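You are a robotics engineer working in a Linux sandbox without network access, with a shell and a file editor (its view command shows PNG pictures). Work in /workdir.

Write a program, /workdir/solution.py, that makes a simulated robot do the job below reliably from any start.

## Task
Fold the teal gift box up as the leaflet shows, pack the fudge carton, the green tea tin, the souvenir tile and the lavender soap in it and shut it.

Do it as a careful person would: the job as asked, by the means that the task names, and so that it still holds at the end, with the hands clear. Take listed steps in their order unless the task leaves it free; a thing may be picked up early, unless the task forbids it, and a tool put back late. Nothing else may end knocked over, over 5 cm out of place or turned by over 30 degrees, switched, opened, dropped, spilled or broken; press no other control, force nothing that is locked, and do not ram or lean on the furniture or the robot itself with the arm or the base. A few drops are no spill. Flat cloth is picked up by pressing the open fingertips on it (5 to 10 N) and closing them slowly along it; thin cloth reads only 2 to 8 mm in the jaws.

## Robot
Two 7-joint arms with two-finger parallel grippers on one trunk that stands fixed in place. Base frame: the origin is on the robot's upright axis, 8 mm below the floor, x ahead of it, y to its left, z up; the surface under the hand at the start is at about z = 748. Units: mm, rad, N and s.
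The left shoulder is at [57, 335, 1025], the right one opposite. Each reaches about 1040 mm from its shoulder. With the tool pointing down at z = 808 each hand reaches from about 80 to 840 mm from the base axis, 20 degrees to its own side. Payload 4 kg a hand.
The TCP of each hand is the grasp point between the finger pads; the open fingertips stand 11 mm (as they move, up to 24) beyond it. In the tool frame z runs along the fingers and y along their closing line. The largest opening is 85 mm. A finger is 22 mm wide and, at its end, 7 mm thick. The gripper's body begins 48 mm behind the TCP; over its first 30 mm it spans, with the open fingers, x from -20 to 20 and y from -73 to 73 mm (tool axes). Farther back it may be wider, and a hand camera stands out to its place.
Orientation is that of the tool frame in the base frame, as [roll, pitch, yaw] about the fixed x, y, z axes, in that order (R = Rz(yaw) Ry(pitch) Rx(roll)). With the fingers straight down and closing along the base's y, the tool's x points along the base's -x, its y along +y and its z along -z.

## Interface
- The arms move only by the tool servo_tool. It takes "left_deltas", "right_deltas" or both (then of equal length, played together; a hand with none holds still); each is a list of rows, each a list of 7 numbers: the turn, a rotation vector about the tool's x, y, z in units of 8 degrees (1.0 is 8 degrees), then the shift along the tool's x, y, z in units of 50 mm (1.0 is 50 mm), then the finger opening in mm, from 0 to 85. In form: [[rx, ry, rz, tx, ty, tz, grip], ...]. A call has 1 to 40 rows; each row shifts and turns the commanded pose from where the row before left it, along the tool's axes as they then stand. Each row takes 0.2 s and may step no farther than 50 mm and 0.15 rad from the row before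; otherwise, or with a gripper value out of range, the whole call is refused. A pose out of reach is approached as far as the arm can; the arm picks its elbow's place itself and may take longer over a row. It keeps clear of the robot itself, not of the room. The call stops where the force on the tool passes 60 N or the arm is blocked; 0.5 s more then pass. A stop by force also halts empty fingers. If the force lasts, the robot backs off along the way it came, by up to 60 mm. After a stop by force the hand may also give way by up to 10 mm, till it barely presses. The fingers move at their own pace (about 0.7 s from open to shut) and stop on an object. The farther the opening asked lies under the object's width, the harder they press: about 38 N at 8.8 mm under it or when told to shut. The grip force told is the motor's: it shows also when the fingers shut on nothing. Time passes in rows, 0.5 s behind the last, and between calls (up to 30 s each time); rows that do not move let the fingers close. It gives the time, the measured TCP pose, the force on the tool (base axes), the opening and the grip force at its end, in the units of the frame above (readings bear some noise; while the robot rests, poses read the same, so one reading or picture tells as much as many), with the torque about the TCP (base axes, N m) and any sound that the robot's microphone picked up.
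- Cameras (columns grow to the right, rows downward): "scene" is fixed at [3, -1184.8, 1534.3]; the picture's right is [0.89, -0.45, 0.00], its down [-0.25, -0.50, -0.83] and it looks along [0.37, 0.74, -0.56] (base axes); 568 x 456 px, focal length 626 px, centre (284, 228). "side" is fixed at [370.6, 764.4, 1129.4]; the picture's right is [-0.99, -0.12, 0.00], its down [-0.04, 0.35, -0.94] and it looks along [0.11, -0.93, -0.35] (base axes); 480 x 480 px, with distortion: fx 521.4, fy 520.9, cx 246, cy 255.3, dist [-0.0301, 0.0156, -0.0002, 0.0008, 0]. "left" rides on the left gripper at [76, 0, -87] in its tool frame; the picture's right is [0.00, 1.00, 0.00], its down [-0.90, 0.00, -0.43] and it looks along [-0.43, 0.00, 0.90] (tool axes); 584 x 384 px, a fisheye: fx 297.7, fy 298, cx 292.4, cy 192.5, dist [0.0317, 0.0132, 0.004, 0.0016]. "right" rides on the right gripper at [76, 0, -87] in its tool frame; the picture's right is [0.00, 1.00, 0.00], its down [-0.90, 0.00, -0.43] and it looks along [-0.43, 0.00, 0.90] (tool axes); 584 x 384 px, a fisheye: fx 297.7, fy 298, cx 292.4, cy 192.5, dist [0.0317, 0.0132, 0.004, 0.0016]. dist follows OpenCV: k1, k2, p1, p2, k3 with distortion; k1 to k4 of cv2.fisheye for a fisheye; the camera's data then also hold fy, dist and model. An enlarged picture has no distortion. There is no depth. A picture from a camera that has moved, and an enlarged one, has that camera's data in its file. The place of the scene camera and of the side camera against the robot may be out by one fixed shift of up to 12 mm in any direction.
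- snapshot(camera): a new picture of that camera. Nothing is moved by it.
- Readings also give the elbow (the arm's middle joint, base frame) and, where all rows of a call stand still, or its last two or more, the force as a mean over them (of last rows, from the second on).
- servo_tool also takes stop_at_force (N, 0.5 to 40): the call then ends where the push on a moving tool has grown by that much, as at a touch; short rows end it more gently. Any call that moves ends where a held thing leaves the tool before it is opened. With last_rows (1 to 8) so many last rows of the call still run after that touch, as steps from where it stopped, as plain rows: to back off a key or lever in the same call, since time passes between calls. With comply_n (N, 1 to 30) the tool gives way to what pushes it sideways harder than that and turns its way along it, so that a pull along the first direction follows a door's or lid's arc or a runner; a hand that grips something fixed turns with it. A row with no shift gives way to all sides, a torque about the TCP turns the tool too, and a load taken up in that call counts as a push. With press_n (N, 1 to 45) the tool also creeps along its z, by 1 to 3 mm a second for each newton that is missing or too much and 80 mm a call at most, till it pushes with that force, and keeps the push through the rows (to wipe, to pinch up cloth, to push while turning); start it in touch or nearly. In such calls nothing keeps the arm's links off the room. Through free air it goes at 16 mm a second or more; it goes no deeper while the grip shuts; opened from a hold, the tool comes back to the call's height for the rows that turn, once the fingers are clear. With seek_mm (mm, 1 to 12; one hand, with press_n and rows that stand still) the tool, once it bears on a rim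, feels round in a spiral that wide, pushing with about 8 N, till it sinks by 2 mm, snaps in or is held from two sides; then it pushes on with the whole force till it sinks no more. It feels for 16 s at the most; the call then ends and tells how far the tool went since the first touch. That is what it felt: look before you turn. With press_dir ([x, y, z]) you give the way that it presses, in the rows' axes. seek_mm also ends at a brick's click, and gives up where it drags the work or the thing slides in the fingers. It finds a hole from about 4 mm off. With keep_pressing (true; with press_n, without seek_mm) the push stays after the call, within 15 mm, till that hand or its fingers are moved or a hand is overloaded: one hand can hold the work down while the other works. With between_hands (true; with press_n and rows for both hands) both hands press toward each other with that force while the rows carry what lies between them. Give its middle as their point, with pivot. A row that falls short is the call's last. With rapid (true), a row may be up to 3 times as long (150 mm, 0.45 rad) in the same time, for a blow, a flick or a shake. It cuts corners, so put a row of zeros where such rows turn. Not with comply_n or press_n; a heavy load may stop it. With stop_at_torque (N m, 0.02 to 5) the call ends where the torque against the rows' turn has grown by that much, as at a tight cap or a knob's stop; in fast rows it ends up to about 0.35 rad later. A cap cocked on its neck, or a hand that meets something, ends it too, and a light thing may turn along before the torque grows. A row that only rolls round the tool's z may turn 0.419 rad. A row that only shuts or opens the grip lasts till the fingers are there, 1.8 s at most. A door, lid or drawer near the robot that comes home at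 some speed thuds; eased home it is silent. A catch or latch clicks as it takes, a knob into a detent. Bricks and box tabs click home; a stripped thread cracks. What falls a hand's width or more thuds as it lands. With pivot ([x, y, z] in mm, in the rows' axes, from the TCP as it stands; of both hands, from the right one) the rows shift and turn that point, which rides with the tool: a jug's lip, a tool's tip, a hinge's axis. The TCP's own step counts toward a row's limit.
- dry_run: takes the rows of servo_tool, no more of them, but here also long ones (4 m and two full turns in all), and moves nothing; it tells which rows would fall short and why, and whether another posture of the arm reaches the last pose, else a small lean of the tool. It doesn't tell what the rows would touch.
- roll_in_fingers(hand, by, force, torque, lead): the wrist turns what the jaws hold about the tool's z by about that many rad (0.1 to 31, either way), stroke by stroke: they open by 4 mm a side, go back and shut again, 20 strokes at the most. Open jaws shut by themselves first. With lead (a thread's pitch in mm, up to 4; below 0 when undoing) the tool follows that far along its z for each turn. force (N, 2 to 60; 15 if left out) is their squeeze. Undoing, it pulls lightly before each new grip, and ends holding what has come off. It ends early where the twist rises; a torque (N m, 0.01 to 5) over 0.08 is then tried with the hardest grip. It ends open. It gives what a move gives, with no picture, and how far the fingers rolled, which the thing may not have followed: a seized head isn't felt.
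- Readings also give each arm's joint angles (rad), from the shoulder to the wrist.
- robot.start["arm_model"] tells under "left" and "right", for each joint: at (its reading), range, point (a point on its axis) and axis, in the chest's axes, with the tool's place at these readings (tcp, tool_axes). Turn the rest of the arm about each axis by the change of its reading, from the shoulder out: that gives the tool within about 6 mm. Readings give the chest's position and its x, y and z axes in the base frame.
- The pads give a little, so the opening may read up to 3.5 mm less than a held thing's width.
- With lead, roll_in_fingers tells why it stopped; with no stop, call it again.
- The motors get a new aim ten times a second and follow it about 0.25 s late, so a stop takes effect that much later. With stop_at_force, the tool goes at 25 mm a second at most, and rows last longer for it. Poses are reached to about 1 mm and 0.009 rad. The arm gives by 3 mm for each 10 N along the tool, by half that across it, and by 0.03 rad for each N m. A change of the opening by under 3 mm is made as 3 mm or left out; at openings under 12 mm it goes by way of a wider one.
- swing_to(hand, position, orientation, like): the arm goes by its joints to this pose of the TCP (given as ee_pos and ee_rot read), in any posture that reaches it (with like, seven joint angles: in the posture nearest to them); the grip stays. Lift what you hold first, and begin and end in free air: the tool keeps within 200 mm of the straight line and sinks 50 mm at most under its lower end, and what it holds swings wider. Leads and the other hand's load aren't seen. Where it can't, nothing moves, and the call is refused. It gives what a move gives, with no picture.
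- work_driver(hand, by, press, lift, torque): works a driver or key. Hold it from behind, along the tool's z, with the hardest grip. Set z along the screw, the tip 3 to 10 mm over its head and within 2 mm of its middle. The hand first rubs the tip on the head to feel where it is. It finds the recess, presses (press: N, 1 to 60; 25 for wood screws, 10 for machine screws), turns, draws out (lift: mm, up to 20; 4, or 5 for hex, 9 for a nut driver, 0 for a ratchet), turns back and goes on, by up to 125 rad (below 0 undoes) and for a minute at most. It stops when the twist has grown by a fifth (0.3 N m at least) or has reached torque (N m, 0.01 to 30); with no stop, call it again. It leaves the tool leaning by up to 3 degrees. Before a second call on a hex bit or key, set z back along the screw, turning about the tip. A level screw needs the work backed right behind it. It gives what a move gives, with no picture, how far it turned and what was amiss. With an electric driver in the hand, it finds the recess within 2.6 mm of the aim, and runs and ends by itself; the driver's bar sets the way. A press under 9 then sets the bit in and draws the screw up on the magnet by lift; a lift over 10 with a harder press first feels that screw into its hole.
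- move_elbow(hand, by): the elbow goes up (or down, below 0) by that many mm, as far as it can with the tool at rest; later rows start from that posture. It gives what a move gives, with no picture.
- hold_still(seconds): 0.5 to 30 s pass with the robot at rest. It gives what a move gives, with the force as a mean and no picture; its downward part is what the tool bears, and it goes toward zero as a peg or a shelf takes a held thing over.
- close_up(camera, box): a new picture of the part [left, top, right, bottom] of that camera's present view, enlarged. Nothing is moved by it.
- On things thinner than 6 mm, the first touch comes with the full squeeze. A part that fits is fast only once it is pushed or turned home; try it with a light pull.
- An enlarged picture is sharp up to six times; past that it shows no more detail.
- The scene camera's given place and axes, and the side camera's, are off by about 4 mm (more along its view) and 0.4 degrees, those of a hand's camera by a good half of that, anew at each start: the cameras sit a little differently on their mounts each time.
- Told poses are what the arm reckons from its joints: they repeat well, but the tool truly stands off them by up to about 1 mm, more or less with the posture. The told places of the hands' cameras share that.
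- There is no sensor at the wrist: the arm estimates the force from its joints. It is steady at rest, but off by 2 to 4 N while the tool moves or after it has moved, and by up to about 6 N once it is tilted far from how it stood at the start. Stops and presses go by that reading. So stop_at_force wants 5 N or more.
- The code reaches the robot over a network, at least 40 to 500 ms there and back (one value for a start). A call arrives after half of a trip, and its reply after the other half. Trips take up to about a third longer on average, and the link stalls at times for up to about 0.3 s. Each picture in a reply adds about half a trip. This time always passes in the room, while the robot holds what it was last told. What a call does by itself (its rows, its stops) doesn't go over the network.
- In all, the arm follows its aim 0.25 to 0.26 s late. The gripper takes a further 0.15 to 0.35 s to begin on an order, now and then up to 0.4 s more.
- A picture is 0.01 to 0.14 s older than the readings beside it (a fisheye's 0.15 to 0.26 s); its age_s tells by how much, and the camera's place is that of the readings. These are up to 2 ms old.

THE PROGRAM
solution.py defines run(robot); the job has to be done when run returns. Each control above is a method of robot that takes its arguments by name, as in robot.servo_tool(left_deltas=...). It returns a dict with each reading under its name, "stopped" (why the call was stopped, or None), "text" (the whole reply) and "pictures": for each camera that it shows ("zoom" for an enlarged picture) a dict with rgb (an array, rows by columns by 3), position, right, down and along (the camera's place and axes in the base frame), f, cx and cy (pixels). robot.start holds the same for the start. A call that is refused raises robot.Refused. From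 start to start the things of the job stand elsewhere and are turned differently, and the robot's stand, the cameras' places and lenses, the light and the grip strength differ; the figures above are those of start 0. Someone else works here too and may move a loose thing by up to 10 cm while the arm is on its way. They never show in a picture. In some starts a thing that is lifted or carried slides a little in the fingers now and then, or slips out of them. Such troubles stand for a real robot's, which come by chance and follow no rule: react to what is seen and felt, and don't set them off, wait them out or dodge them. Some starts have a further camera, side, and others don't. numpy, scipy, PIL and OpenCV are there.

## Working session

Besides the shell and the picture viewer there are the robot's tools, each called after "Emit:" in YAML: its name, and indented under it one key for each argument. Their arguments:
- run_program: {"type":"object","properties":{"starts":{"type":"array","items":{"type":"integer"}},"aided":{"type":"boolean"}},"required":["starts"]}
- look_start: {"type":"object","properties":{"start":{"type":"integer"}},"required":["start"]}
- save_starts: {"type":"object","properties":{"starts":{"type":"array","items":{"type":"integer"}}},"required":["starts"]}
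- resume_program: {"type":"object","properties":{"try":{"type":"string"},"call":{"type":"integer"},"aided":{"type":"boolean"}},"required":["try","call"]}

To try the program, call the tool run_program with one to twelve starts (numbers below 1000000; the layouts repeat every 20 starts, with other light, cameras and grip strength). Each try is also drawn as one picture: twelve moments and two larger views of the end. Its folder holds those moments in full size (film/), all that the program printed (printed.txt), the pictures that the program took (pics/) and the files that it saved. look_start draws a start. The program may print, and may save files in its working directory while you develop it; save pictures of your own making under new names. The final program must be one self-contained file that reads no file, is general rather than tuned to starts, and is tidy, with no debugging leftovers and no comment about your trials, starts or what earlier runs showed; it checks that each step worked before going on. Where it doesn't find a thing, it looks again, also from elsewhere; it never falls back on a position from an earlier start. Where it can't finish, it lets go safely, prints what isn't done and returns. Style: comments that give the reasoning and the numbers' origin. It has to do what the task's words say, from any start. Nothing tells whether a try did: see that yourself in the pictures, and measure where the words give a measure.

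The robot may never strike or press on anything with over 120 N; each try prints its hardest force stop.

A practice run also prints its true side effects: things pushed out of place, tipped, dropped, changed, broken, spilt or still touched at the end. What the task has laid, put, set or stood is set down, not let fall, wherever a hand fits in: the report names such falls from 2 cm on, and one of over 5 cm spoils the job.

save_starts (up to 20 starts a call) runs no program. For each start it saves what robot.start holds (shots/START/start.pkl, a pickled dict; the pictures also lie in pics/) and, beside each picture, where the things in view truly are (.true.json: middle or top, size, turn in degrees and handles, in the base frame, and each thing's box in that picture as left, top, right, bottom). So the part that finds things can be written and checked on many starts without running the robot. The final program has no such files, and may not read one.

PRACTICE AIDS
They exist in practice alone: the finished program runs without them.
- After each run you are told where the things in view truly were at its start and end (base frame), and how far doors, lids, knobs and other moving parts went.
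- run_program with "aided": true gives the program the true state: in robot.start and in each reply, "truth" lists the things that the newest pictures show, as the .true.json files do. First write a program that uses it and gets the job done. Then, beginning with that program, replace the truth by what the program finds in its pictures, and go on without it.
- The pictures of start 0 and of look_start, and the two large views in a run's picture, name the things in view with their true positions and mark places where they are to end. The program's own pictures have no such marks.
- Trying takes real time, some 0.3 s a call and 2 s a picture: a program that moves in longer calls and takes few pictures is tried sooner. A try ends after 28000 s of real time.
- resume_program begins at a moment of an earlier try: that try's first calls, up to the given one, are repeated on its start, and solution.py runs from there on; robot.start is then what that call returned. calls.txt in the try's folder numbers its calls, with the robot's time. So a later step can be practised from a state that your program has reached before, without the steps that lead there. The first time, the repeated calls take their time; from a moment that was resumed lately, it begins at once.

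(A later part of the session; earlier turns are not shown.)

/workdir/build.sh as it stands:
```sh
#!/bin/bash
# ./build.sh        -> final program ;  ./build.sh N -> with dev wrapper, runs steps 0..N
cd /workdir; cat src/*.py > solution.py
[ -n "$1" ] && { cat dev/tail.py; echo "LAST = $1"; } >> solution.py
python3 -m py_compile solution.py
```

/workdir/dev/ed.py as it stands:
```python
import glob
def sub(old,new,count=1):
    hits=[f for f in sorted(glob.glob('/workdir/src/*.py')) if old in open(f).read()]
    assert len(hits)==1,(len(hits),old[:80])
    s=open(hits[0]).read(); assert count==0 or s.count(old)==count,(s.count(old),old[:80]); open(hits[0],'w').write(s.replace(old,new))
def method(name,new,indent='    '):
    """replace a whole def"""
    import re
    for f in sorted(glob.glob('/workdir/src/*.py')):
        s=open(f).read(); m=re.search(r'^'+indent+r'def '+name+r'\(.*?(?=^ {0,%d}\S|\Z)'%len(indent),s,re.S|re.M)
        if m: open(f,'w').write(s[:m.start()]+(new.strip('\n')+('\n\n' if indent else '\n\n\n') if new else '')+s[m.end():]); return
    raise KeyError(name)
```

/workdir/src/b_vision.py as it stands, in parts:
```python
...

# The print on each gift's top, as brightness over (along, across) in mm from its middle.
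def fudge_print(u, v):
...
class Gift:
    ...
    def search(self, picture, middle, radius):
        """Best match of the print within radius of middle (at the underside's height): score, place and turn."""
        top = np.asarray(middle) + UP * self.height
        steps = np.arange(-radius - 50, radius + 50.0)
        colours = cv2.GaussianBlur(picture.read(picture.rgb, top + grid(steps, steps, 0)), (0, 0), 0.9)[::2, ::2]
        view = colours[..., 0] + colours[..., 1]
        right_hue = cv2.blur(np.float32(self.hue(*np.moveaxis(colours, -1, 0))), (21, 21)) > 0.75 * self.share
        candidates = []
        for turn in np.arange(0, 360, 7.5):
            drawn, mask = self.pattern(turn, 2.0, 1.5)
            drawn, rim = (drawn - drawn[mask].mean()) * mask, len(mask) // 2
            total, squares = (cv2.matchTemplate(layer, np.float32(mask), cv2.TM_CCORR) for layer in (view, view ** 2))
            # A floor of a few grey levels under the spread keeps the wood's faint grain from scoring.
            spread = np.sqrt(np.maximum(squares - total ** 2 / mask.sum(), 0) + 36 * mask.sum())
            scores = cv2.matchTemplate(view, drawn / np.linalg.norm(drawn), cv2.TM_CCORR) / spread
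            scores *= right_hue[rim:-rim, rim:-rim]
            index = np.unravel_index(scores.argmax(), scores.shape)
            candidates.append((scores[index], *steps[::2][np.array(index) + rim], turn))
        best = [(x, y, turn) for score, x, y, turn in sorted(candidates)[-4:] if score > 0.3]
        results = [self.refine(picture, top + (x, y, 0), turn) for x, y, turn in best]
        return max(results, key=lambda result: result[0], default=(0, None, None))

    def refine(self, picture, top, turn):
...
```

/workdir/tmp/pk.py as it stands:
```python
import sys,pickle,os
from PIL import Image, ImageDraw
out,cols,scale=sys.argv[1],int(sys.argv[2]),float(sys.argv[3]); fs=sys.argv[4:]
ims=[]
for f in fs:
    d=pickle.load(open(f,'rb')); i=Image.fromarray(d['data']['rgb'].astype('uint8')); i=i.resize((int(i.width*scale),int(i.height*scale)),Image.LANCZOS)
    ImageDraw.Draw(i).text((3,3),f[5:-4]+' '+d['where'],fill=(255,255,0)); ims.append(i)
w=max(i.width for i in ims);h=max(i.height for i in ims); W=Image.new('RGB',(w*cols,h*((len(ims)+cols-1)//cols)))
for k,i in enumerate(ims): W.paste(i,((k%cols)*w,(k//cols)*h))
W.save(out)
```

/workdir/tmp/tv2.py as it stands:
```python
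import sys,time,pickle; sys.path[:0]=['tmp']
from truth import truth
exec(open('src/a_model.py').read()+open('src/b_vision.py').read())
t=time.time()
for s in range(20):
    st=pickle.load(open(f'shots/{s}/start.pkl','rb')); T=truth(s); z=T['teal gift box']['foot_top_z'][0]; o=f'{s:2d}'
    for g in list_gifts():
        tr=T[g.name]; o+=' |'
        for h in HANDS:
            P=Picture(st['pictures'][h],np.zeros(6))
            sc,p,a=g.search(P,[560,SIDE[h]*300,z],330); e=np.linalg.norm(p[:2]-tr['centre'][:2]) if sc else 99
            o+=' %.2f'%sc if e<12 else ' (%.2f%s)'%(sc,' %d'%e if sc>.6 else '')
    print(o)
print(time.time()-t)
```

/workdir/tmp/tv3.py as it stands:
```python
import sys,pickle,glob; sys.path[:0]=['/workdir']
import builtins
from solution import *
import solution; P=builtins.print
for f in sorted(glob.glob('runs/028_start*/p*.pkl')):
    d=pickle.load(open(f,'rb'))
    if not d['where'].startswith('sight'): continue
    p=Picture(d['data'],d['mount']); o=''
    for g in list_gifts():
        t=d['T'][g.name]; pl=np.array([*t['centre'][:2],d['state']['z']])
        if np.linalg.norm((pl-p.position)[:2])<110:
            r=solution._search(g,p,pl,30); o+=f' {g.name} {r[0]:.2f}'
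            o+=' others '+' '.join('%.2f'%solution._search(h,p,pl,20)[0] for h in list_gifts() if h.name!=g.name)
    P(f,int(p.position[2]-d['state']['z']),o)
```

View /workdir/runs/029_start12/film.png

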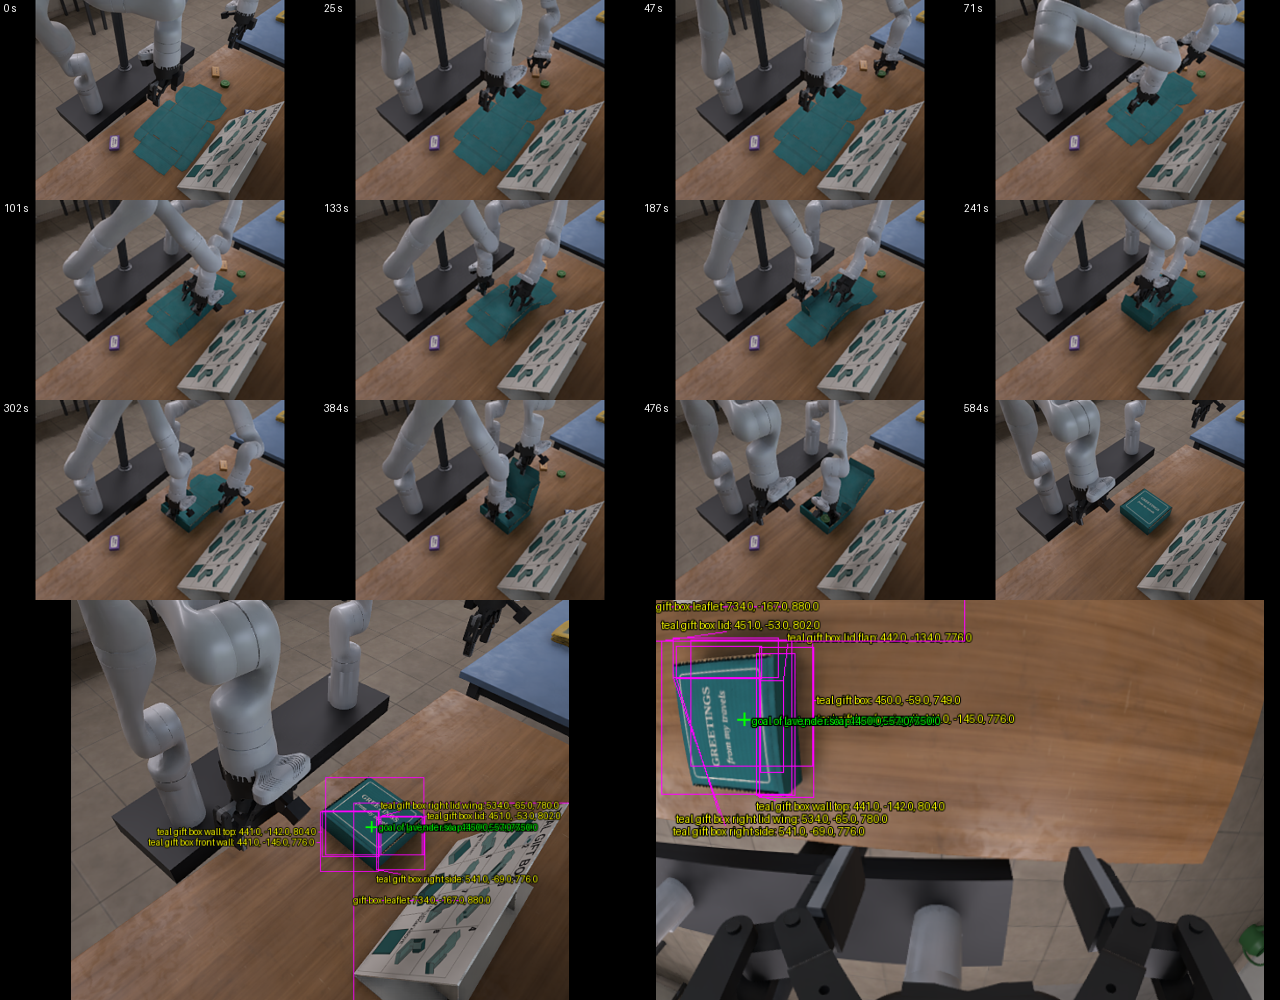

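```bash
cd /workdir; cp -r src src_029; sed -n '/STEP 6/,$p' runs/029_start12/log.txt | grep -v -E 'take:|stand_by' | cut -c1-150; for s in 11 5 10 14 4; do echo "### $s"; tail -7 runs/029_start$s/log.txt | cut -c1-170; done
```

```text
== STEP 6 folding in the back ears after call 129 t=277
#130 279s hold_front_wall:993 r 0,-84,18 g0,0,0 F-1,0,-1 w45.3/0 | true(-2,1,0 0.3°)
#131 280s hold_front_wall:994 r 0,-82,16 g0,1,1 F1,1,-1 w9.6/25 | true(-2,1,0 0.3°)
#132 282s release_base:831 l -1,58,40 g0,1,0 F0,-1,-2 w50.5/0 | true(-3,-1,0 0.3°)
#133 283s fold_back_ears:1004 l 0,110,111 g0,0,1 F0,-2,-1 w50.5/0 | true(-3,0,0 0.3°)
#134 286s fold_back_ears:1005 l 48,130,156 g0,0,1 F0,0,0 w85.2/0 | true(-4,0,0 0.3°)
  FIT #135 fold_back_ears:1005 n=122 x=444.5 y=-46.3 h=84.3 true(-3,1,0 0.7°) 
#136 288s fold_ear:900 l 132,104,26 g0,0,0 F1,-1,1 w0.0/20 | true(-3,1,0 0.7°)
#137 292s fold_ear:901 l 56,56,26 g0,0,0 F-2,-1,0 w0.0/19 | nbe=147 true(-2,0,0 0.7°)
#139 300s fold_ear:903 l 58,113,80 g0,0,0 F-2,-1,-2 w0.0/19 | nbe=86 true(-3,1,0 0.7°)
#140 302s fold_ear:900 l -132,105,27 g0,1,1 F0,0,1 w0.0/20 | true(-3,1,0 0.7°)
#141 305s fold_ear:901 l -55,55,26 g1,0,0 F1,1,0 w0.0/20 | fbe=142 true(-3,1,0 0.7°)
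#143 314s fold_ear:903 l -57,113,81 g0,0,1 F1,-1,-1 w0.0/19 | fbe=83 true(-3,1,0 0.7°)
#144 316s fold_back_ears:1008 l 48,130,156 g0,0,1 F0,-1,-1 w85.2/0 | true(-3,1,0 0.7°)
  FIT #145 fold_back_ears:1008 n=139 x=445.2 y=-45.8 h=84.4 true(-2,-0,0 0.6°) 
== STEP 7 folding up the back wall and the lid's wings and flap after call 145 t=316
#146 319s raise_lid:1033 l 0,361,92 g0,0,2 F-1,-2,0 w70.1/0 | true(-2,0,0 0.6°)
#147 320s raise_lid:1034 r 0,-88,19 g0,0,0 F-1,1,-2 w9.6/25 | true(-3,-3,3 -0.4° t14)
#148 322s raise_lid:1035 l 0,286,67 g0,0,1 F-2,0,-1 w70.1/0 | true(-3,-4,3 0.6° t14)
#149 323s raise_lid:1036 r -1,-83,16 g-1,0,1 F1,-1,1 w9.3/25 | l=6 true(-4,0,0 -0.4°)
#150 326s raise_lid:1037 l 0,279,65 g0,1,1 F-1,2,0 w2.8/20 | l=8 true(-4,0,0 -0.4° t1)
#151 328s raise_lid:1040 l 2,87,204 g1,0,1 F-1,2,0 w3.1/20 | f=-2 fs=89 true(-4,0,0 -0.4°)
#152 330s release_front_wall:998 r -1,-83,17 g-1,0,1 F-1,-2,0 w35.6/0 | true(-4,-6,0 -0.4°)
#153 331s release_front_wall:999 r 0,-84,91 g0,0,1 F0,-1,-2 w35.6/0 | f=0 true(-4,-7,0 -0.4°)
#154 333s fold_wing:1055 r -159,105,165 g0,-1,0 F-2,0,-1 w0.0/17 | bw=82 nbe=89 fbe=89 true(-5,-8,0 -0.4°)
#155 339s fold_wing:1056 r -68,75,156 g-3,-2,1 F-7,-1,-1 w0.0/18 | bw=78 l=12 fW=165 true(-2,-11,0 0.6°)
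#157 350s fold_wing:1059 r -119,-44,151 g-1,0,1 F-1,1,1 w0.0/18 | l=10 fW=98 true(-5,-11,0 -0.4°)
#158 357s fold_wing:1055 r 158,105,166 g-1,0,1 F-1,1,-1 w0.0/18 | bw=81 true(-5,-11,0 -0.4°)
#159 363s fold_wing:1056 r 66,76,155 g1,-2,0 F2,-2,1 w0.0/18 | bw=78 nW=156 l=12 true(-8,-6,0 -0.4° t1)
#161 374s fold_wing:1059 r 117,-44,151 g-1,-1,1 F-1,1,-1 w0.0/18 | bw=81 nW=93 l=9 true(-5,-10,0 -0.4°)
#162 379s fold_lid:1024 r 48,-130,155 g0,0,0 F0,1,-1 w84.9/0 | true(-5,-10,0 -0.4°)
  FIT #163 fold_lid:1024 n=52 x=448.7 y=-57.0 h=84.2 true(-0,1,0 -0.2°) 
#164 382s hold_front_wall:993 r 0,-83,19 g0,0,1 F-1,0,-1 w45.0/0 | true(0,1,0 -0.2°)
#165 384s hold_front_wall:994 r 0,-83,16 g0,0,1 F-1,0,-1 w9.6/24 | true(0,0,0 -0.2°)
#166 385s fold_flap:1066 l 0,205,166 g0,0,1 F1,0,1 w3.1/20 | l=1 true(-1,-1,0 -1.2°)
#167 387s fold_flap:1067 l 0,205,166 g0,-1,1 F-1,-2,-1 w23.9/0 | true(-1,0,0 -0.2°)
#168 388s fold_flap:1068 l 0,223,190 g0,0,1 F-1,-1,-1 w23.9/1 | true(-1,0,0 -0.2°)
#169 389s fold_flap:1069 l 0,222,190 g0,-1,1 F-1,-1,-2 w2.8/20 | true(-1,0,0 -0.2°)
#170 392s fold_flap:1071 l 0,282,88 g0,0,1 F1,0,2 w2.8/20 | f=107 true(0,0,0 -0.2°)
#172 399s fold_flap:1073 l 1,215,188 g1,-1,1 F0,1,0 w2.8/20 | f=60 true(-1,0,0 -0.2°)
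#173 401s fold_flap:1074 l 0,214,188 g0,-1,1 F0,0,0 w40.0/0 | true(-1,0,0 -0.2°)
#174 402s fold_flap:1075 l 0,192,243 g0,-1,0 F0,-1,-1 w40.0/0 | nbe=86 fbe=83 true(-1,0,0 -0.2°)
#175 406s stand_lid:1085 l 1,265,52 g1,-1,1 F-1,0,1 w0.0/20 | l=-1 true(-1,0,0 -0.2°)
#176 408s stand_lid:1086 l 0,67,187 g0,-1,1 F0,-1,0 w0.0/20 | l=9 true(-1,0,0 -0.2°)
#178 418s stand_lid:1088 l 1,362,146 g1,0,1 F0,-2,-1 w0.0/20 | fbe=85 true(-1,0,0 -0.2°)
#179 419s release_front_wall:998 r 0,-83,18 g0,0,1 F0,-1,0 w35.6/0 | true(-1,0,0 -0.2°)
#180 420s release_front_wall:999 r 0,-83,91 g0,0,1 F-1,-2,-1 w35.6/0 | true(-1,0,0 -0.2°)
== STEP 8 packing the gifts after call 180 t=420
#182 424s pack:1195 r 48,-60,216 g-1,0,0 F-1,0,-1 w84.9/0 | true(-1,0,0 -0.2°)
  FIT #183 pack:1195 n=87 x=449.7 y=-57.4 h=84.1 bw=36.9 l=-0.1 f=30.0 true(-0,0,0 -0.1°) 
  SEE fudge carton r130 0.87 [415.  399.7 746.8] true [-0.  -0.7  0.2]
  SEE fudge carton r30 0.83 [415.  400.  746.8] true [-0.  -1.   0.2]
#192 439s stow:1239 l 82,451,39 g0,0,0 F0,0,-2 w41.2/7 | true(0,0,0 -0.1°)
#193 445s stow:1241 l 37,-23,84 g0,0,-1 F1,-1,-1 w41.2/7 | true(0,0,0 -0.1°)
  SEE fudge carton r25 0.71 [410.4 -76.5 823.5] true [-0.4 -0.5  0.5]
#195 446s set_down:1162 l 37,-23,35 g0,0,-1 F0,0,0 w41.2/7 | true(0,0,0 -0.1°)
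#196 448s set_down:1163 l 38,-23,10 g0,0,1 F1,0,3 w41.2/7 | true(0,0,0 -0.1°)
#197 449s set_down:1164 l 37,-23,9 g0,0,-1 F1,-1,-1 w48.7/0 | true(2,0,0 -0.1°)
#198 451s set_down:1165 l 37,-23,101 g0,0,0 F0,-2,0 w48.7/0 | true(2,0,0 -0.1°)
#199 453s stow:1251 l 37,-23,279 g0,-1,0 F1,-1,-2 w48.7/0 | true(2,0,0 -0.1°)
  SEE green tea tin r130 0.90 [535.5 399.2 746.8] true [ 0.5 -0.2  0.2]
  SEE green tea tin r30 0.88 [535.3 399.4 746.8] true [ 0.7 -0.4  0.2]
#207 464s stow:1239 l -38,462,39 g0,-1,1 F1,0,-1 w51.1/18 | true(2,0,0 -0.1°)
#208 471s stow:1241 l -32,-33,84 g0,0,-1 F-1,0,0 w51.1/19 | true(2,0,0 -0.1°)
  SEE green tea tin r25 0.86 [478.2 -93.8 823.8] true [-0.2 -1.2  0.2]
#210 472s set_down:1162 l -31,-33,35 g0,0,-1 F0,-1,-1 w51.1/18 | true(2,0,0 -0.1°)
#211 474s set_down:1163 l -31,-33,10 g1,0,1 F1,-1,4 w51.1/18 | true(2,0,0 -0.1°)
#212 476s set_down:1164 l -31,-33,11 g1,0,1 F0,-2,0 w59.2/0 | true(2,0,0 -0.1°)
#213 477s set_down:1165 l -31,-32,101 g1,0,-1 F0,-1,-1 w59.2/0 | true(2,0,0 -0.1°)
#214 479s stow:1251 l -31,-33,280 g0,0,-1 F-1,0,0 w59.2/0 | true(2,0,0 -0.1°)
  SEE souvenir tile r130 0.98 [704.9 146.4 746.8] true [ 0.1 -0.4  0.2]
  SEE souvenir tile r30 0.98 [704.4 146.6 746.8] true [ 0.6 -0.6  0.2]
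#222 490s stow:1239 l -233,229,39 g0,0,0 F0,-1,-2 w49.9/19 | true(2,0,0 -0.1°)
#223 499s stow:1241 l 32,50,84 g-1,1,0 F0,-1,-2 w49.9/20 | true(2,0,0 -0.1°)
  SEE souvenir tile r25 0.97 [423.5  -4.  824.3] true [-0.5 -1.   0.7]
#225 500s set_down:1162 l 33,48,36 g0,-1,0 F0,0,0 w49.9/19 | true(2,0,0 -0.1°)
#226 502s set_down:1163 l 33,48,10 g0,0,1 F0,-1,3 w49.9/20 | true(2,0,0 -0.1°)
#227 503s set_down:1164 l 33,49,10 g0,0,0 F-1,0,0 w57.4/0 | true(2,0,0 -0.1°)
#228 505s set_down:1165 l 33,48,101 g0,0,0 F0,-1,-1 w57.4/0 | true(2,0,0 -0.1°)
#229 507s stow:1251 l 33,47,280 g-1,-1,-1 F0,-1,0 w57.4/0 | true(2,0,0 -0.1°)
  SEE lavender soap r130 0.96 [ 308.2 -403.8  746.8] true [-0.2 -0.2  0.2]
  SEE lavender soap r30 0.95 [ 308.5 -404.3  746.8] true [-0.5  0.3  0.2]
#238 521s stow:1239 r 105,-359,40 g1,1,1 F-1,1,-2 w44.0/19 | true(2,0,0 -0.1°)
#239 528s stow:1241 r -37,34,86 g-1,-1,1 F-1,-1,-2 w44.0/19 | true(2,0,0 -0.1°)
  SEE lavender soap r25 0.91 [489.2 -28.7 826.3] true [ 0.8  0.7 -1.3]
#241 529s set_down:1162 r -37,36,37 g0,1,1 F-2,1,-2 w44.0/19 | true(2,0,0 -0.1°)
#242 531s set_down:1163 r -37,35,11 g-1,0,2 F1,0,3 w44.0/20 | true(2,0,0 -0.1°)
#243 532s set_down:1164 r -37,36,11 g-1,1,1 F0,0,1 w51.1/0 | true(0,0,0 -0.1°)
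#244 534s set_down:1165 r -37,34,103 g0,-1,1 F0,0,0 w51.1/0 | true(0,0,0 -0.1°)
#245 535s stow:1251 r -37,34,140 g-1,0,0 F0,0,-2 w51.1/0 | true(0,0,0 -0.1°)
#247 541s pack:1207 r 48,-60,216 g0,0,0 F-1,0,-1 w85.2/0 | true(0,0,0 -0.1°)
  FIT #248 pack:1207 n=84 x=449.7 y=-56.2 h=84.0 bw=40.5 l=5.2 f=30.0 true(-0,-1,0 0.0°) 
  SEE fudge carton r70 0.85 [409.9 -76.  749.8] true [ 0.1 -1.   0.2]
  SEE green tea tin r70 0.88 [478.5 -93.6 749.8] true [ 0.5 -0.4  0.2]
  SEE souvenir tile r70 0.97 [423.3  -5.2 749.8] true [ 0.7 -0.8  0.2]
  SEE lavender soap r70 0.94 [491.6 -26.1 749.8] true [ 0.4 -0.9  0.2]
== STEP 9 shutting the lid after call 248 t=541
#249 545s shut:1269 r 0,-114,172 g0,0,0 F-2,0,-2 w85.2/0 | true(0,-1,0 0.0°)
  FIT #250 shut:1269 n=94 x=450.8 y=-57.3 h=84.3 true(1,0,0 -0.3°) 
#251 548s shut:1271 r 0,-98,39 g0,0,0 F-2,1,-1 w60.5/0 l -1,338,117 g-1,-1,0 F-1,-2,1 w85.2/0 | true(1,0,0 -0.3°)
#252 549s shut:1273 l -1,279,66 g-1,0,0 F0,0,0 w85.2/0 | true(1,0,0 -0.3°)
#253 552s shut:1274 l 0,109,66 g0,0,-1 F-1,0,0 w85.2/0 | bw=90 nbe=90 l=4 fbe=90 true(1,0,0 -0.3°)
#254 555s shut:1275 l 0,57,58 g0,0,-1 F0,0,2 w86.5/1 | l=64 true(1,-2,0 -0.3°)
#255 557s shut:1276 r 0,-104,121 g0,0,0 F-1,1,-1 w60.5/0 | true(1,-2,0 -0.3°)
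#256 559s shut:1277 r 0,-72,88 g0,-1,0 F-1,-2,-1 w60.5/0 | bw=85 l=70 f=112 true(1,-2,0 -0.3°)
#257 561s shut:1278 r 0,-82,61 g0,0,3 F0,-1,8 w60.8/2 l 0,52,53 g0,0,1 F1,1,4 w85.6/0 | bw=90 l=76 f=109 true(1,-2,0 -0.3°)
#258 562s shut:1279 l -1,49,51 g-1,0,4 F3,3,9 w85.9/0 | bw=87 l=84 f=106 true(1,-2,0 -0.3°)
#259 564s shut:1280 r 0,-66,108 g0,0,0 F-1,0,-2 w60.5/0 | bw=89 l=87 f=92 true(1,-2,0 -0.3°)
#260 566s shut:1281 r 0,-65,56 g0,1,0 F-1,0,1 w60.5/0 | l=93 f=87 true(1,-2,0 -0.3°)
#261 568s shut:1282 l 0,161,167 g-1,-1,0 F-1,-1,0 w85.2/0 | true(1,-2,0 -0.3°)
#263 576s shut:1284 r 1,-65,89 g1,0,0 F-1,0,0 w60.5/0 | true(1,-2,0 -0.3°)
#265 580s shut:1287 r 1,-114,172 g0,0,0 F0,-1,-1 w85.2/0 | true(1,-2,0 -0.3°)
  FIT #266 shut:1287 n=98 x=451.5 y=-58.9 h=84.0 l=91.6 true(1,-0,0 -0.0°) 
DONE t=584 call 267
### 11
  SEE green tea tin r30 0.00 [323.1 351.2 738.9] true 0.0
#231 481s take:1133 l 118,-315,137 g0,0,0 F0,-1,0 w85.1/0 | true(1,0,0 -0.3°)
  SEE green tea tin r130 0.92 [340.7 353.6 738.9] true [0.3 0.4 0.1]
#233 483s take:1138 l 119,-315,47 g1,0,0 F0,-1,1 w85.1/0 | true(1,0,0 -0.3°)
  SEE green tea tin r30 0.00 [323.1 350.9 738.9] true 0.0
FAILED packing the gifts the green tea tin could not be picked up
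 [-0.232, 0.459, -0.185, 2.37, 0.258, 0.33, 0.288] [-0.515, 0.195, -0.461, 1.653, 0.091, 1.318, 0.037]
### 5
  SEE fudge carton r30 0.00 None true 0
#214 478s take:1133 l -66,-276,137 g-1,0,0 F0,0,-1 w85.2/0 | true(0,0,0 0.5°)
  SEE fudge carton r130 0.86 [548.5 337.3 735. ] true [-0.5 -0.3 -0. ]
#216 479s take:1138 l -65,-276,47 g0,0,0 F0,-1,1 w85.2/0 | true(0,0,0 0.5°)
  SEE fudge carton r30 0.00 None true 0
FAILED packing the gifts the fudge carton could not be picked up
 [0.01, 0.73, 0.045, 1.691, -0.049, 0.721, 0.244] [-0.41, 0.183, -0.332, 1.669, 0.063, 1.299, 0.065]
### 10
  SEE green tea tin r30 0.00 [364.2 402.5 747. ] true 0.0
#203 542s take:1133 l 19,-366,137 g-1,0,0 F0,1,0 w84.8/0 | true(1,0,0 0.4°)
  SEE green tea tin r130 0.92 [380.4 402.8 747. ] true [ 0.6  0.2 -0. ]
#205 544s take:1138 l 20,-366,46 g0,0,-1 F2,-1,0 w84.8/0 | true(1,0,0 0.4°)
  SEE green tea tin r30 0.00 [364.5 403.3 747. ] true 0.0
FAILED packing the gifts the green tea tin could not be picked up
 [-0.311, 0.485, -0.106, 2.217, 0.108, 0.445, 0.588] [-0.527, 0.194, -0.482, 1.627, 0.094, 1.346, 0.031]
### 14
  SEE fudge carton r30 0.39 [411.  381.5 736.9] true [-8.  18.5  0.1]
#188 482s take:1133 l 90,-323,138 g0,0,0 F1,2,2 w85.2/0 | true(2,0,0 0.5°)
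  SEE fudge carton r130 0.85 [403.4 400.1 736.9] true [-0.4 -0.1  0.1]
#190 484s take:1138 l 91,-322,47 g0,0,0 F2,2,2 w85.2/0 | true(2,0,0 0.5°)
  SEE fudge carton r30 0.38 [415.6 383.4 736.9] true [-12.6  16.6   0.1]
FAILED packing the gifts the fudge carton could not be picked up
 [-0.065, 0.534, 0.192, 2.166, -0.225, 0.461, 0.033] [-0.265, 0.173, -0.155, 1.667, 0.03, 1.304, 0.103]
### 4
#152 397s raise_lid:1040 r 1,88,204 g1,1,1 F-1,2,3 w2.8/28 | l=5 true(-2,1,1 -0.4°)
#153 398s release_front_wall:998 l -1,-83,17 g-1,0,1 F-1,1,0 w35.2/0 | iw=98 l=7 true(-5,-7,1 0.6°)
#154 400s release_front_wall:999 l 0,-83,89 g0,0,-1 F-2,2,-2 w35.2/0 | f=0 true(-5,-7,1 -0.4°)
   NOTE left hand out of reach, approached as far as the arm can: row 7 (row 7: joint 4 at its end (1 is at the shoulder); short by 5.0 mm and 0.017 rad)
#155 404s fold_wing:1055 l -161,47,164 g-2,-58,-1 F-1,1,-1 w0.0/25 | bw=82 fbe=89 nbe=89 true(-5,-8,1 -0.4°)
FAILED folding up the back wall and the lid's wings and flap the left hand did not get where it was sent
 [0.098, 1.374, -0.281, 0.019, -0.424, 1.897, 0.108] [0.506, 0.744, -0.272, 1.014, 0.183, 1.405, -0.716]
```

```bash
cd /workdir; python3 tmp/pk.py tmp/m.png 2 1 runs/029_start11/p234.pkl runs/029_start5/p217.pkl runs/029_start10/p206.pkl runs/029_start14/p191.pkl; grep -E 'FIT' runs/029_start4/log.txt | cut -c1-150
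```

```text
  FIT #8 survey:742 n=615 x=548.8 y=107.4 h=-108.4 z=747.4 true(0,-1,1 0.4°)  [ 2.1 -0.2 -1.3 -0.2 -0.1  0.1] [ 3.   1.9  2.1  0.  -0.2  0.1]
  FIT #23 measure_blank:788 n=307 x=548.8 y=107.7 h=-108.4 true(-0,-0,1 0.4°) 
  FIT #34 measure_blank:788 n=722 x=510.9 y=99.7 h=-86.3 true(-0,-0,1 0.3°)  [ 1.5  0.1 -1.5 -0.1 -0.   0.2] [ 2.8  0.8  2.3 -0.1 -0.2  0.2]
  FIT #38 fold_sides:838 n=153 x=510.9 y=100.2 h=-86.2 true(-0,0,1 0.2°) 
  FIT #49 fold_sides:842 n=122 x=510.4 y=102.1 h=-85.4 fs=87.9 true(0,0,1 0.4°) 
  FIT #54 fold_sides:838 n=133 x=509.5 y=101.3 h=-85.6 true(-0,0,1 0.6°) 
  FIT #60 fold_sides:842 n=122 x=515.8 y=101.9 h=-86.1 ns=42.6 true(1,-0,1 0.1°) 
  FIT #67 fold_sides:842 n=158 x=515.8 y=103.0 h=-86.1 ns=-0.0 true(-0,0,1 0.1°) 
  FIT #78 fold_sides:842 n=94 x=529.6 y=102.5 h=-88.2 ns=100.0 true(1,-0,1 0.2°) 
  FIT #83 fold_front_ears:918 n=116 x=529.7 y=103.0 h=-88.3 true(-0,-0,1 0.3°) 
  FIT #92 fold_front_ears:918 n=126 x=531.7 y=103.4 h=-88.7 true(-0,-1,1 -0.3°) 
  FIT #101 fold_front_wall:933 n=133 x=531.9 y=103.8 h=-88.6 true(-0,-0,1 0.6°) 
  FIT #113 lock_inner_wall:964 n=51 x=533.7 y=104.5 h=-89.2 fw=54.5 wt=30.0 true(2,1,1 1.2°) 
  FIT #128 lock_inner_wall:985 n=81 x=530.9 y=105.2 h=-88.5 fw=88.4 true(-2,1,1 -0.5°) 
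  FIT #136 fold_back_ears:1005 n=146 x=532.9 y=103.9 h=-88.7 true(-0,-0,1 0.7°) 
  FIT #146 fold_back_ears:1008 n=147 x=532.6 y=103.8 h=-88.6 true(-0,-0,1 0.6°) 
```

View /workdir/tmp/m.png

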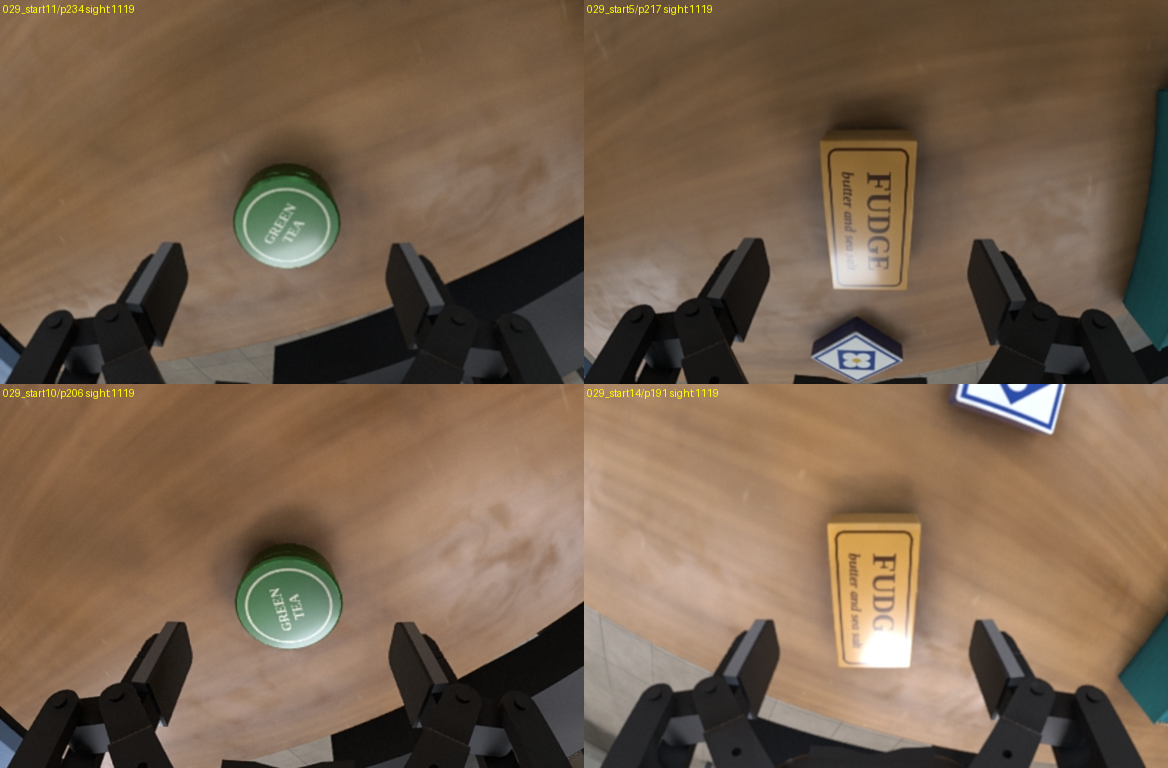

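```bash
cd /workdir && PYTHONPATH=dev python3 - <<'E'
from ed import *
sub('''        view = colours[..., 0] + colours[..., 1]
''','''        view = detail(colours[..., 0] + colours[..., 1])
''')
sub('''            drawn, rim = (drawn - drawn[mask].mean()) * mask, len(mask) // 2
''','''            drawn, rim = (detail(drawn) - detail(drawn)[mask].mean()) * mask, len(mask) // 2
''')
sub('''# The print on each gift's top''','''def detail(image):
    """An image without its smooth swells of shade and glare."""
    return image - cv2.GaussianBlur(image, (0, 0), 2.5)


# The print on each gift's top''')
sub('36 * mask.sum()','16 * mask.sum()')
sub('''        results = [self.refine(picture, top + (x, y, 0), turn) for x, y, turn in best]
''','''        if self.place is not None:
            best.append((*(self.place - top)[:2], self.turn))
        results = [self.refine(picture, top + (x, y, 0), turn) for x, y, turn in best]
''')
E
./build.sh 9; sed -i "s/runs\/028_start\*/runs\/02[89]_start*/" tmp/tv3.py; python3 tmp/tv3.py | awk '{k=substr($1,1,17) $2 $3; if(!(k in s)){s[k]=1; print}}' | cut -c1-110 | awk '$2<160' | head -40;  python3 tmp/tv2.py 2>&1 | tail -21; sed -n '/^#50 /,/^#79 /p' runs/029_start4/log.txt | cut -c1-170
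```

```text
runs/028_start10/p012.pkl 143  fudge carton 0.78 others 0.00 0.00 0.00 souvenir tile 0.00 others 0.00 0.00 0.0
runs/028_start11/p012.pkl 142  fudge carton 0.85 others 0.00 0.00 0.00
runs/028_start11/p042.pkl 142  souvenir tile 0.97 others 0.00 0.00 0.00
runs/028_start12/p012.pkl 144  fudge carton 0.84 others 0.00 0.00 0.00 green tea tin 0.00 others 0.00 0.00 0.0
runs/028_start12/p048.pkl 143  fudge carton 0.83 others 0.00 0.00 0.00 green tea tin 0.00 others 0.00 0.00 0.0
runs/028_start14/p012.pkl 143  souvenir tile 0.97 others 0.00 0.00 0.00
runs/028_start4/p012.pkl 143  green tea tin 0.91 others 0.00 0.40 0.00
runs/028_start5/p012.pkl 157  green tea tin 0.95 others 0.00 0.34 0.00
runs/028_start5/p024.pkl 143  souvenir tile 0.97 others 0.00 0.00 0.00
runs/028_start5/p032.pkl 144  souvenir tile 0.97 others 0.00 0.00 0.00
runs/029_start10/p012.pkl 143  fudge carton 0.79 others 0.00 0.00 0.00 souvenir tile 0.00 others 0.00 0.00 0.0
runs/029_start10/p175.pkl 142  fudge carton 0.78 others 0.00 0.00 0.00
runs/029_start10/p190.pkl 143  green tea tin 0.86 others 0.00 0.00 0.00
runs/029_start11/p012.pkl 143  fudge carton 0.85 others 0.00 0.00 0.00
runs/029_start11/p024.pkl 142  souvenir tile 0.98 others 0.00 0.00 0.00
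runs/029_start11/p202.pkl 135  green tea tin 0.91 others 0.00 0.37 0.00
runs/029_start11/p206.pkl 142  fudge carton 0.00 others 0.00 0.00 0.00 green tea tin 0.91 others 0.00 0.38 0.0
runs/029_start11/p218.pkl 143  green tea tin 0.73 others 0.00 0.42 0.00
runs/029_start11/p222.pkl 142  green tea tin 0.70 others 0.00 0.41 0.00
runs/029_start12/p012.pkl 143  fudge carton 0.83 others 0.00 0.00 0.00 green tea tin 0.00 others 0.00 0.00 0.0
runs/029_start12/p024.pkl 143  green tea tin 0.91 others 0.00 0.00 0.00
runs/029_start12/p203.pkl 142  green tea tin 0.88 others 0.00 0.00 0.00
runs/029_start12/p218.pkl 142  souvenir tile 0.98 others 0.00 0.00 0.00
runs/029_start12/p234.pkl 141  lavender soap 0.95 others 0.00 0.00 0.00
runs/029_start14/p012.pkl 143  souvenir tile 0.97 others 0.00 0.00 0.00
runs/029_start14/p175.pkl 143  fudge carton 0.67 others 0.00 0.00 0.00 souvenir tile 0.00 others 0.00 0.00 0.0
runs/029_start4/p012.pkl 142  green tea tin 0.90 others 0.00 0.41 0.00
runs/029_start5/p012.pkl 157  green tea tin 0.94 others 0.00 0.34 0.00
runs/029_start5/p024.pkl 143  souvenir tile 0.97 others 0.00 0.00 0.00
runs/029_start5/p201.pkl 143  fudge carton 0.74 others 0.00 0.00 0.00 green tea tin 0.00 others 0.00 0.00 0.00
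runs/029_start5/p209.pkl 142  fudge carton 0.74 others 0.00 0.00 0.00 green tea tin 0.00 others 0.00 0.00 0.00
 0 | 0.86 (0.49) | 0.81 (0.00) | 0.98 (0.57) | (0.00) 0.97
 1 | 0.87 (0.47) | 0.86 (0.00) | 0.98 (0.55) | (0.00) 0.96
 2 | 0.84 (0.64 630) | 0.85 (0.00) | 0.96 (0.35) | (0.00) (0.00)
 3 | 0.86 (0.41) | 0.90 (0.00) | 0.98 (0.32) | (0.00) 0.97
 4 | 0.87 (0.58) | 0.79 (0.00) | 0.96 (0.47) | (0.00) 0.37
 5 | 0.86 (0.39) | 0.89 (0.00) | 0.98 (0.27) | (0.00) 0.50
 6 | 0.83 (0.23) | 0.89 (0.00) | 0.98 (0.40) | (0.00) 0.94
 7 | 0.86 (0.26) | 0.89 (0.00) | 0.98 (0.56) | (0.00) 0.97
 8 | (0.60) (0.42) | 0.90 (0.00) | (0.46) (0.44) | (0.00) 0.97
 9 | 0.87 (0.44) | 0.87 (0.00) | 0.95 (0.46) | (0.00) 0.97
10 | 0.86 (0.39) | 0.91 (0.00) | 0.98 (0.41) | (0.00) 0.97
11 | 0.88 (0.51) | (0.00) (0.00) | 0.96 (0.47) | (0.00) 0.97
12 | 0.88 (0.52) | 0.91 (0.00) | 0.97 (0.52) | (0.38) 0.49
13 | 0.86 (0.66 716) | 0.71 (0.49) | 0.97 (0.49) | (0.00) 0.97
14 | 0.61 (0.44) | 0.80 (0.00) | 0.67 (0.32) | (0.00) 0.96
15 | 0.78 (0.58) | (0.00) (0.00) | 0.98 (0.48) | (0.00) 0.96
16 | 0.87 (0.42) | 0.84 (0.00) | 0.98 (0.43) | (0.00) 0.96
17 | 0.84 (0.52) | 0.86 (0.00) | 0.97 (0.52) | (0.00) 0.96
18 | (0.28) (0.53) | 0.87 (0.00) | 0.98 (0.59) | (0.00) 0.97
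19 | 0.87 (0.47) | 0.89 (0.00) | 0.97 (0.40) | (0.00) 0.95
42.48554348945618
#50 121s release_base:831 r 23,35,39 g0,0,0 F0,2,2 w50.4/0 | true(0,1,1 0.4°)
#51 127s fold_sides:836 l 2,-120,156 g0,0,1 F-2,2,-1 w85.2/0 | true(0,1,1 0.4°)
#52 129s hold_base:825 r -26,35,18 g0,-1,0 F-1,1,1 w40.4/0 | true(0,1,1 0.4°)
#53 131s hold_base:826 r -26,35,9 g-1,0,17 F4,5,29 w42.0/5 | true(0,1,1 0.4°)
  FIT #54 fold_sides:838 n=133 x=509.5 y=101.3 h=-85.6 true(-0,0,1 0.6°) 
#55 134s pry_side:868 l 166,0,11 g0,0,1 F-2,1,1 w0.0/27 | true(-1,-1,1 0.6°)
#56 137s pry_side:869 l 154,0,0 g9,0,3 F15,-2,8 w0.0/23 r -27,33,9 g-7,-1,16 F-3,3,25 w42.0/6 | true(-4,0,1 -0.4°)
#57 141s pry_side:871 l 140,1,21 g-1,1,2 F-1,1,-2 w0.0/26 | true(-6,0,1 -0.4°)
#58 142s pry_side:875 l 166,0,32 g-1,0,2 F0,2,0 w0.0/27 r -29,33,9 g-3,-1,16 F4,5,27 w41.6/5 | true(-6,0,1 -0.4°)
#59 145s fold_sides:842 l -23,-120,158 g0,0,2 F-1,2,-1 w85.2/0 | true(-6,0,1 -0.4°)
  FIT #60 fold_sides:842 n=122 x=515.8 y=101.9 h=-86.1 ns=42.6 true(1,-0,1 0.1°) 
#62 159s overfold_side:886 l 74,-1,33 g-1,-1,0 F0,2,-2 w0.0/27 r -23,33,9 g-5,-1,16 F1,4,26 w41.6/4 | true(0,-1,1 0.1°)
#63 161s overfold_side:887 l 63,0,16 g0,0,0 F1,3,-1 w0.0/26 | true(0,-1,1 0.1°)
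#65 172s overfold_side:889 l 122,0,81 g-1,0,1 F-2,2,-2 w0.0/27 r -23,33,9 g-3,-1,16 F3,3,26 w41.6/5 | true(0,-1,1 0.1°)
#66 174s fold_sides:842 l -23,-121,156 g0,-1,0 F-1,0,0 w84.8/0 | true(0,-1,1 0.1°)
  FIT #67 fold_sides:842 n=158 x=515.8 y=103.0 h=-86.1 ns=-0.0 true(-0,0,1 0.1°) 
#68 177s pry_side:868 l 166,1,11 g0,1,1 F-1,1,0 w0.0/26 | true(0,0,1 0.1°)
#69 180s pry_side:869 l 151,1,0 g12,1,3 F23,0,12 w0.0/22 r -23,35,8 g-12,0,16 F-10,1,22 w42.4/6 | true(-6,1,1 -0.9°)
#70 183s pry_side:871 l 144,-2,18 g9,-1,-1 F15,-1,-1 w0.0/23 | ns=18 true(-10,2,1 -1.9°)
#71 185s pry_side:874 l 134,-1,37 g7,-1,2 F14,-3,7 w0.0/22 | ns=42 true(-10,2,1 -1.9°)
#72 187s pry_side:875 l 166,1,31 g0,1,1 F-1,1,-1 w0.0/26 r -26,35,8 g-6,0,16 F0,6,27 w42.4/5 | ns=16 true(-10,2,1 -1.9°)
#73 193s overfold_side:886 l 75,1,37 g0,1,4 F2,2,3 w0.0/23 r -27,35,8 g-9,0,16 F-4,3,24 w41.6/4 | ns=114 true(-13,2,1 -1.9°)
#74 194s overfold_side:887 l 63,1,25 g0,1,9 F2,-1,14 w0.0/23 | nbe=-10 nfe=-10 ns=140 true(-13,1,1 -1.9°)
#76 207s overfold_side:889 l 123,0,81 g1,0,1 F-2,2,-2 w0.0/26 r -27,35,8 g-7,0,16 F-1,4,26 w42.0/4 | nbe=-7 nfe=-7 ns=85 true(-13,1,1 -1.9°)
#77 209s fold_sides:842 l -23,-120,156 g0,0,0 F-3,2,-1 w84.8/0 | true(-13,1,1 -1.9°)
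  FIT #78 fold_sides:842 n=94 x=529.6 y=102.5 h=-88.2 ns=100.0 true(1,-0,1 0.2°) 
#79 211s release_base:831 r -15,34,39 g-1,0,1 F-1,0,2 w50.0/0 | true(1,0,1 0.2°)
```

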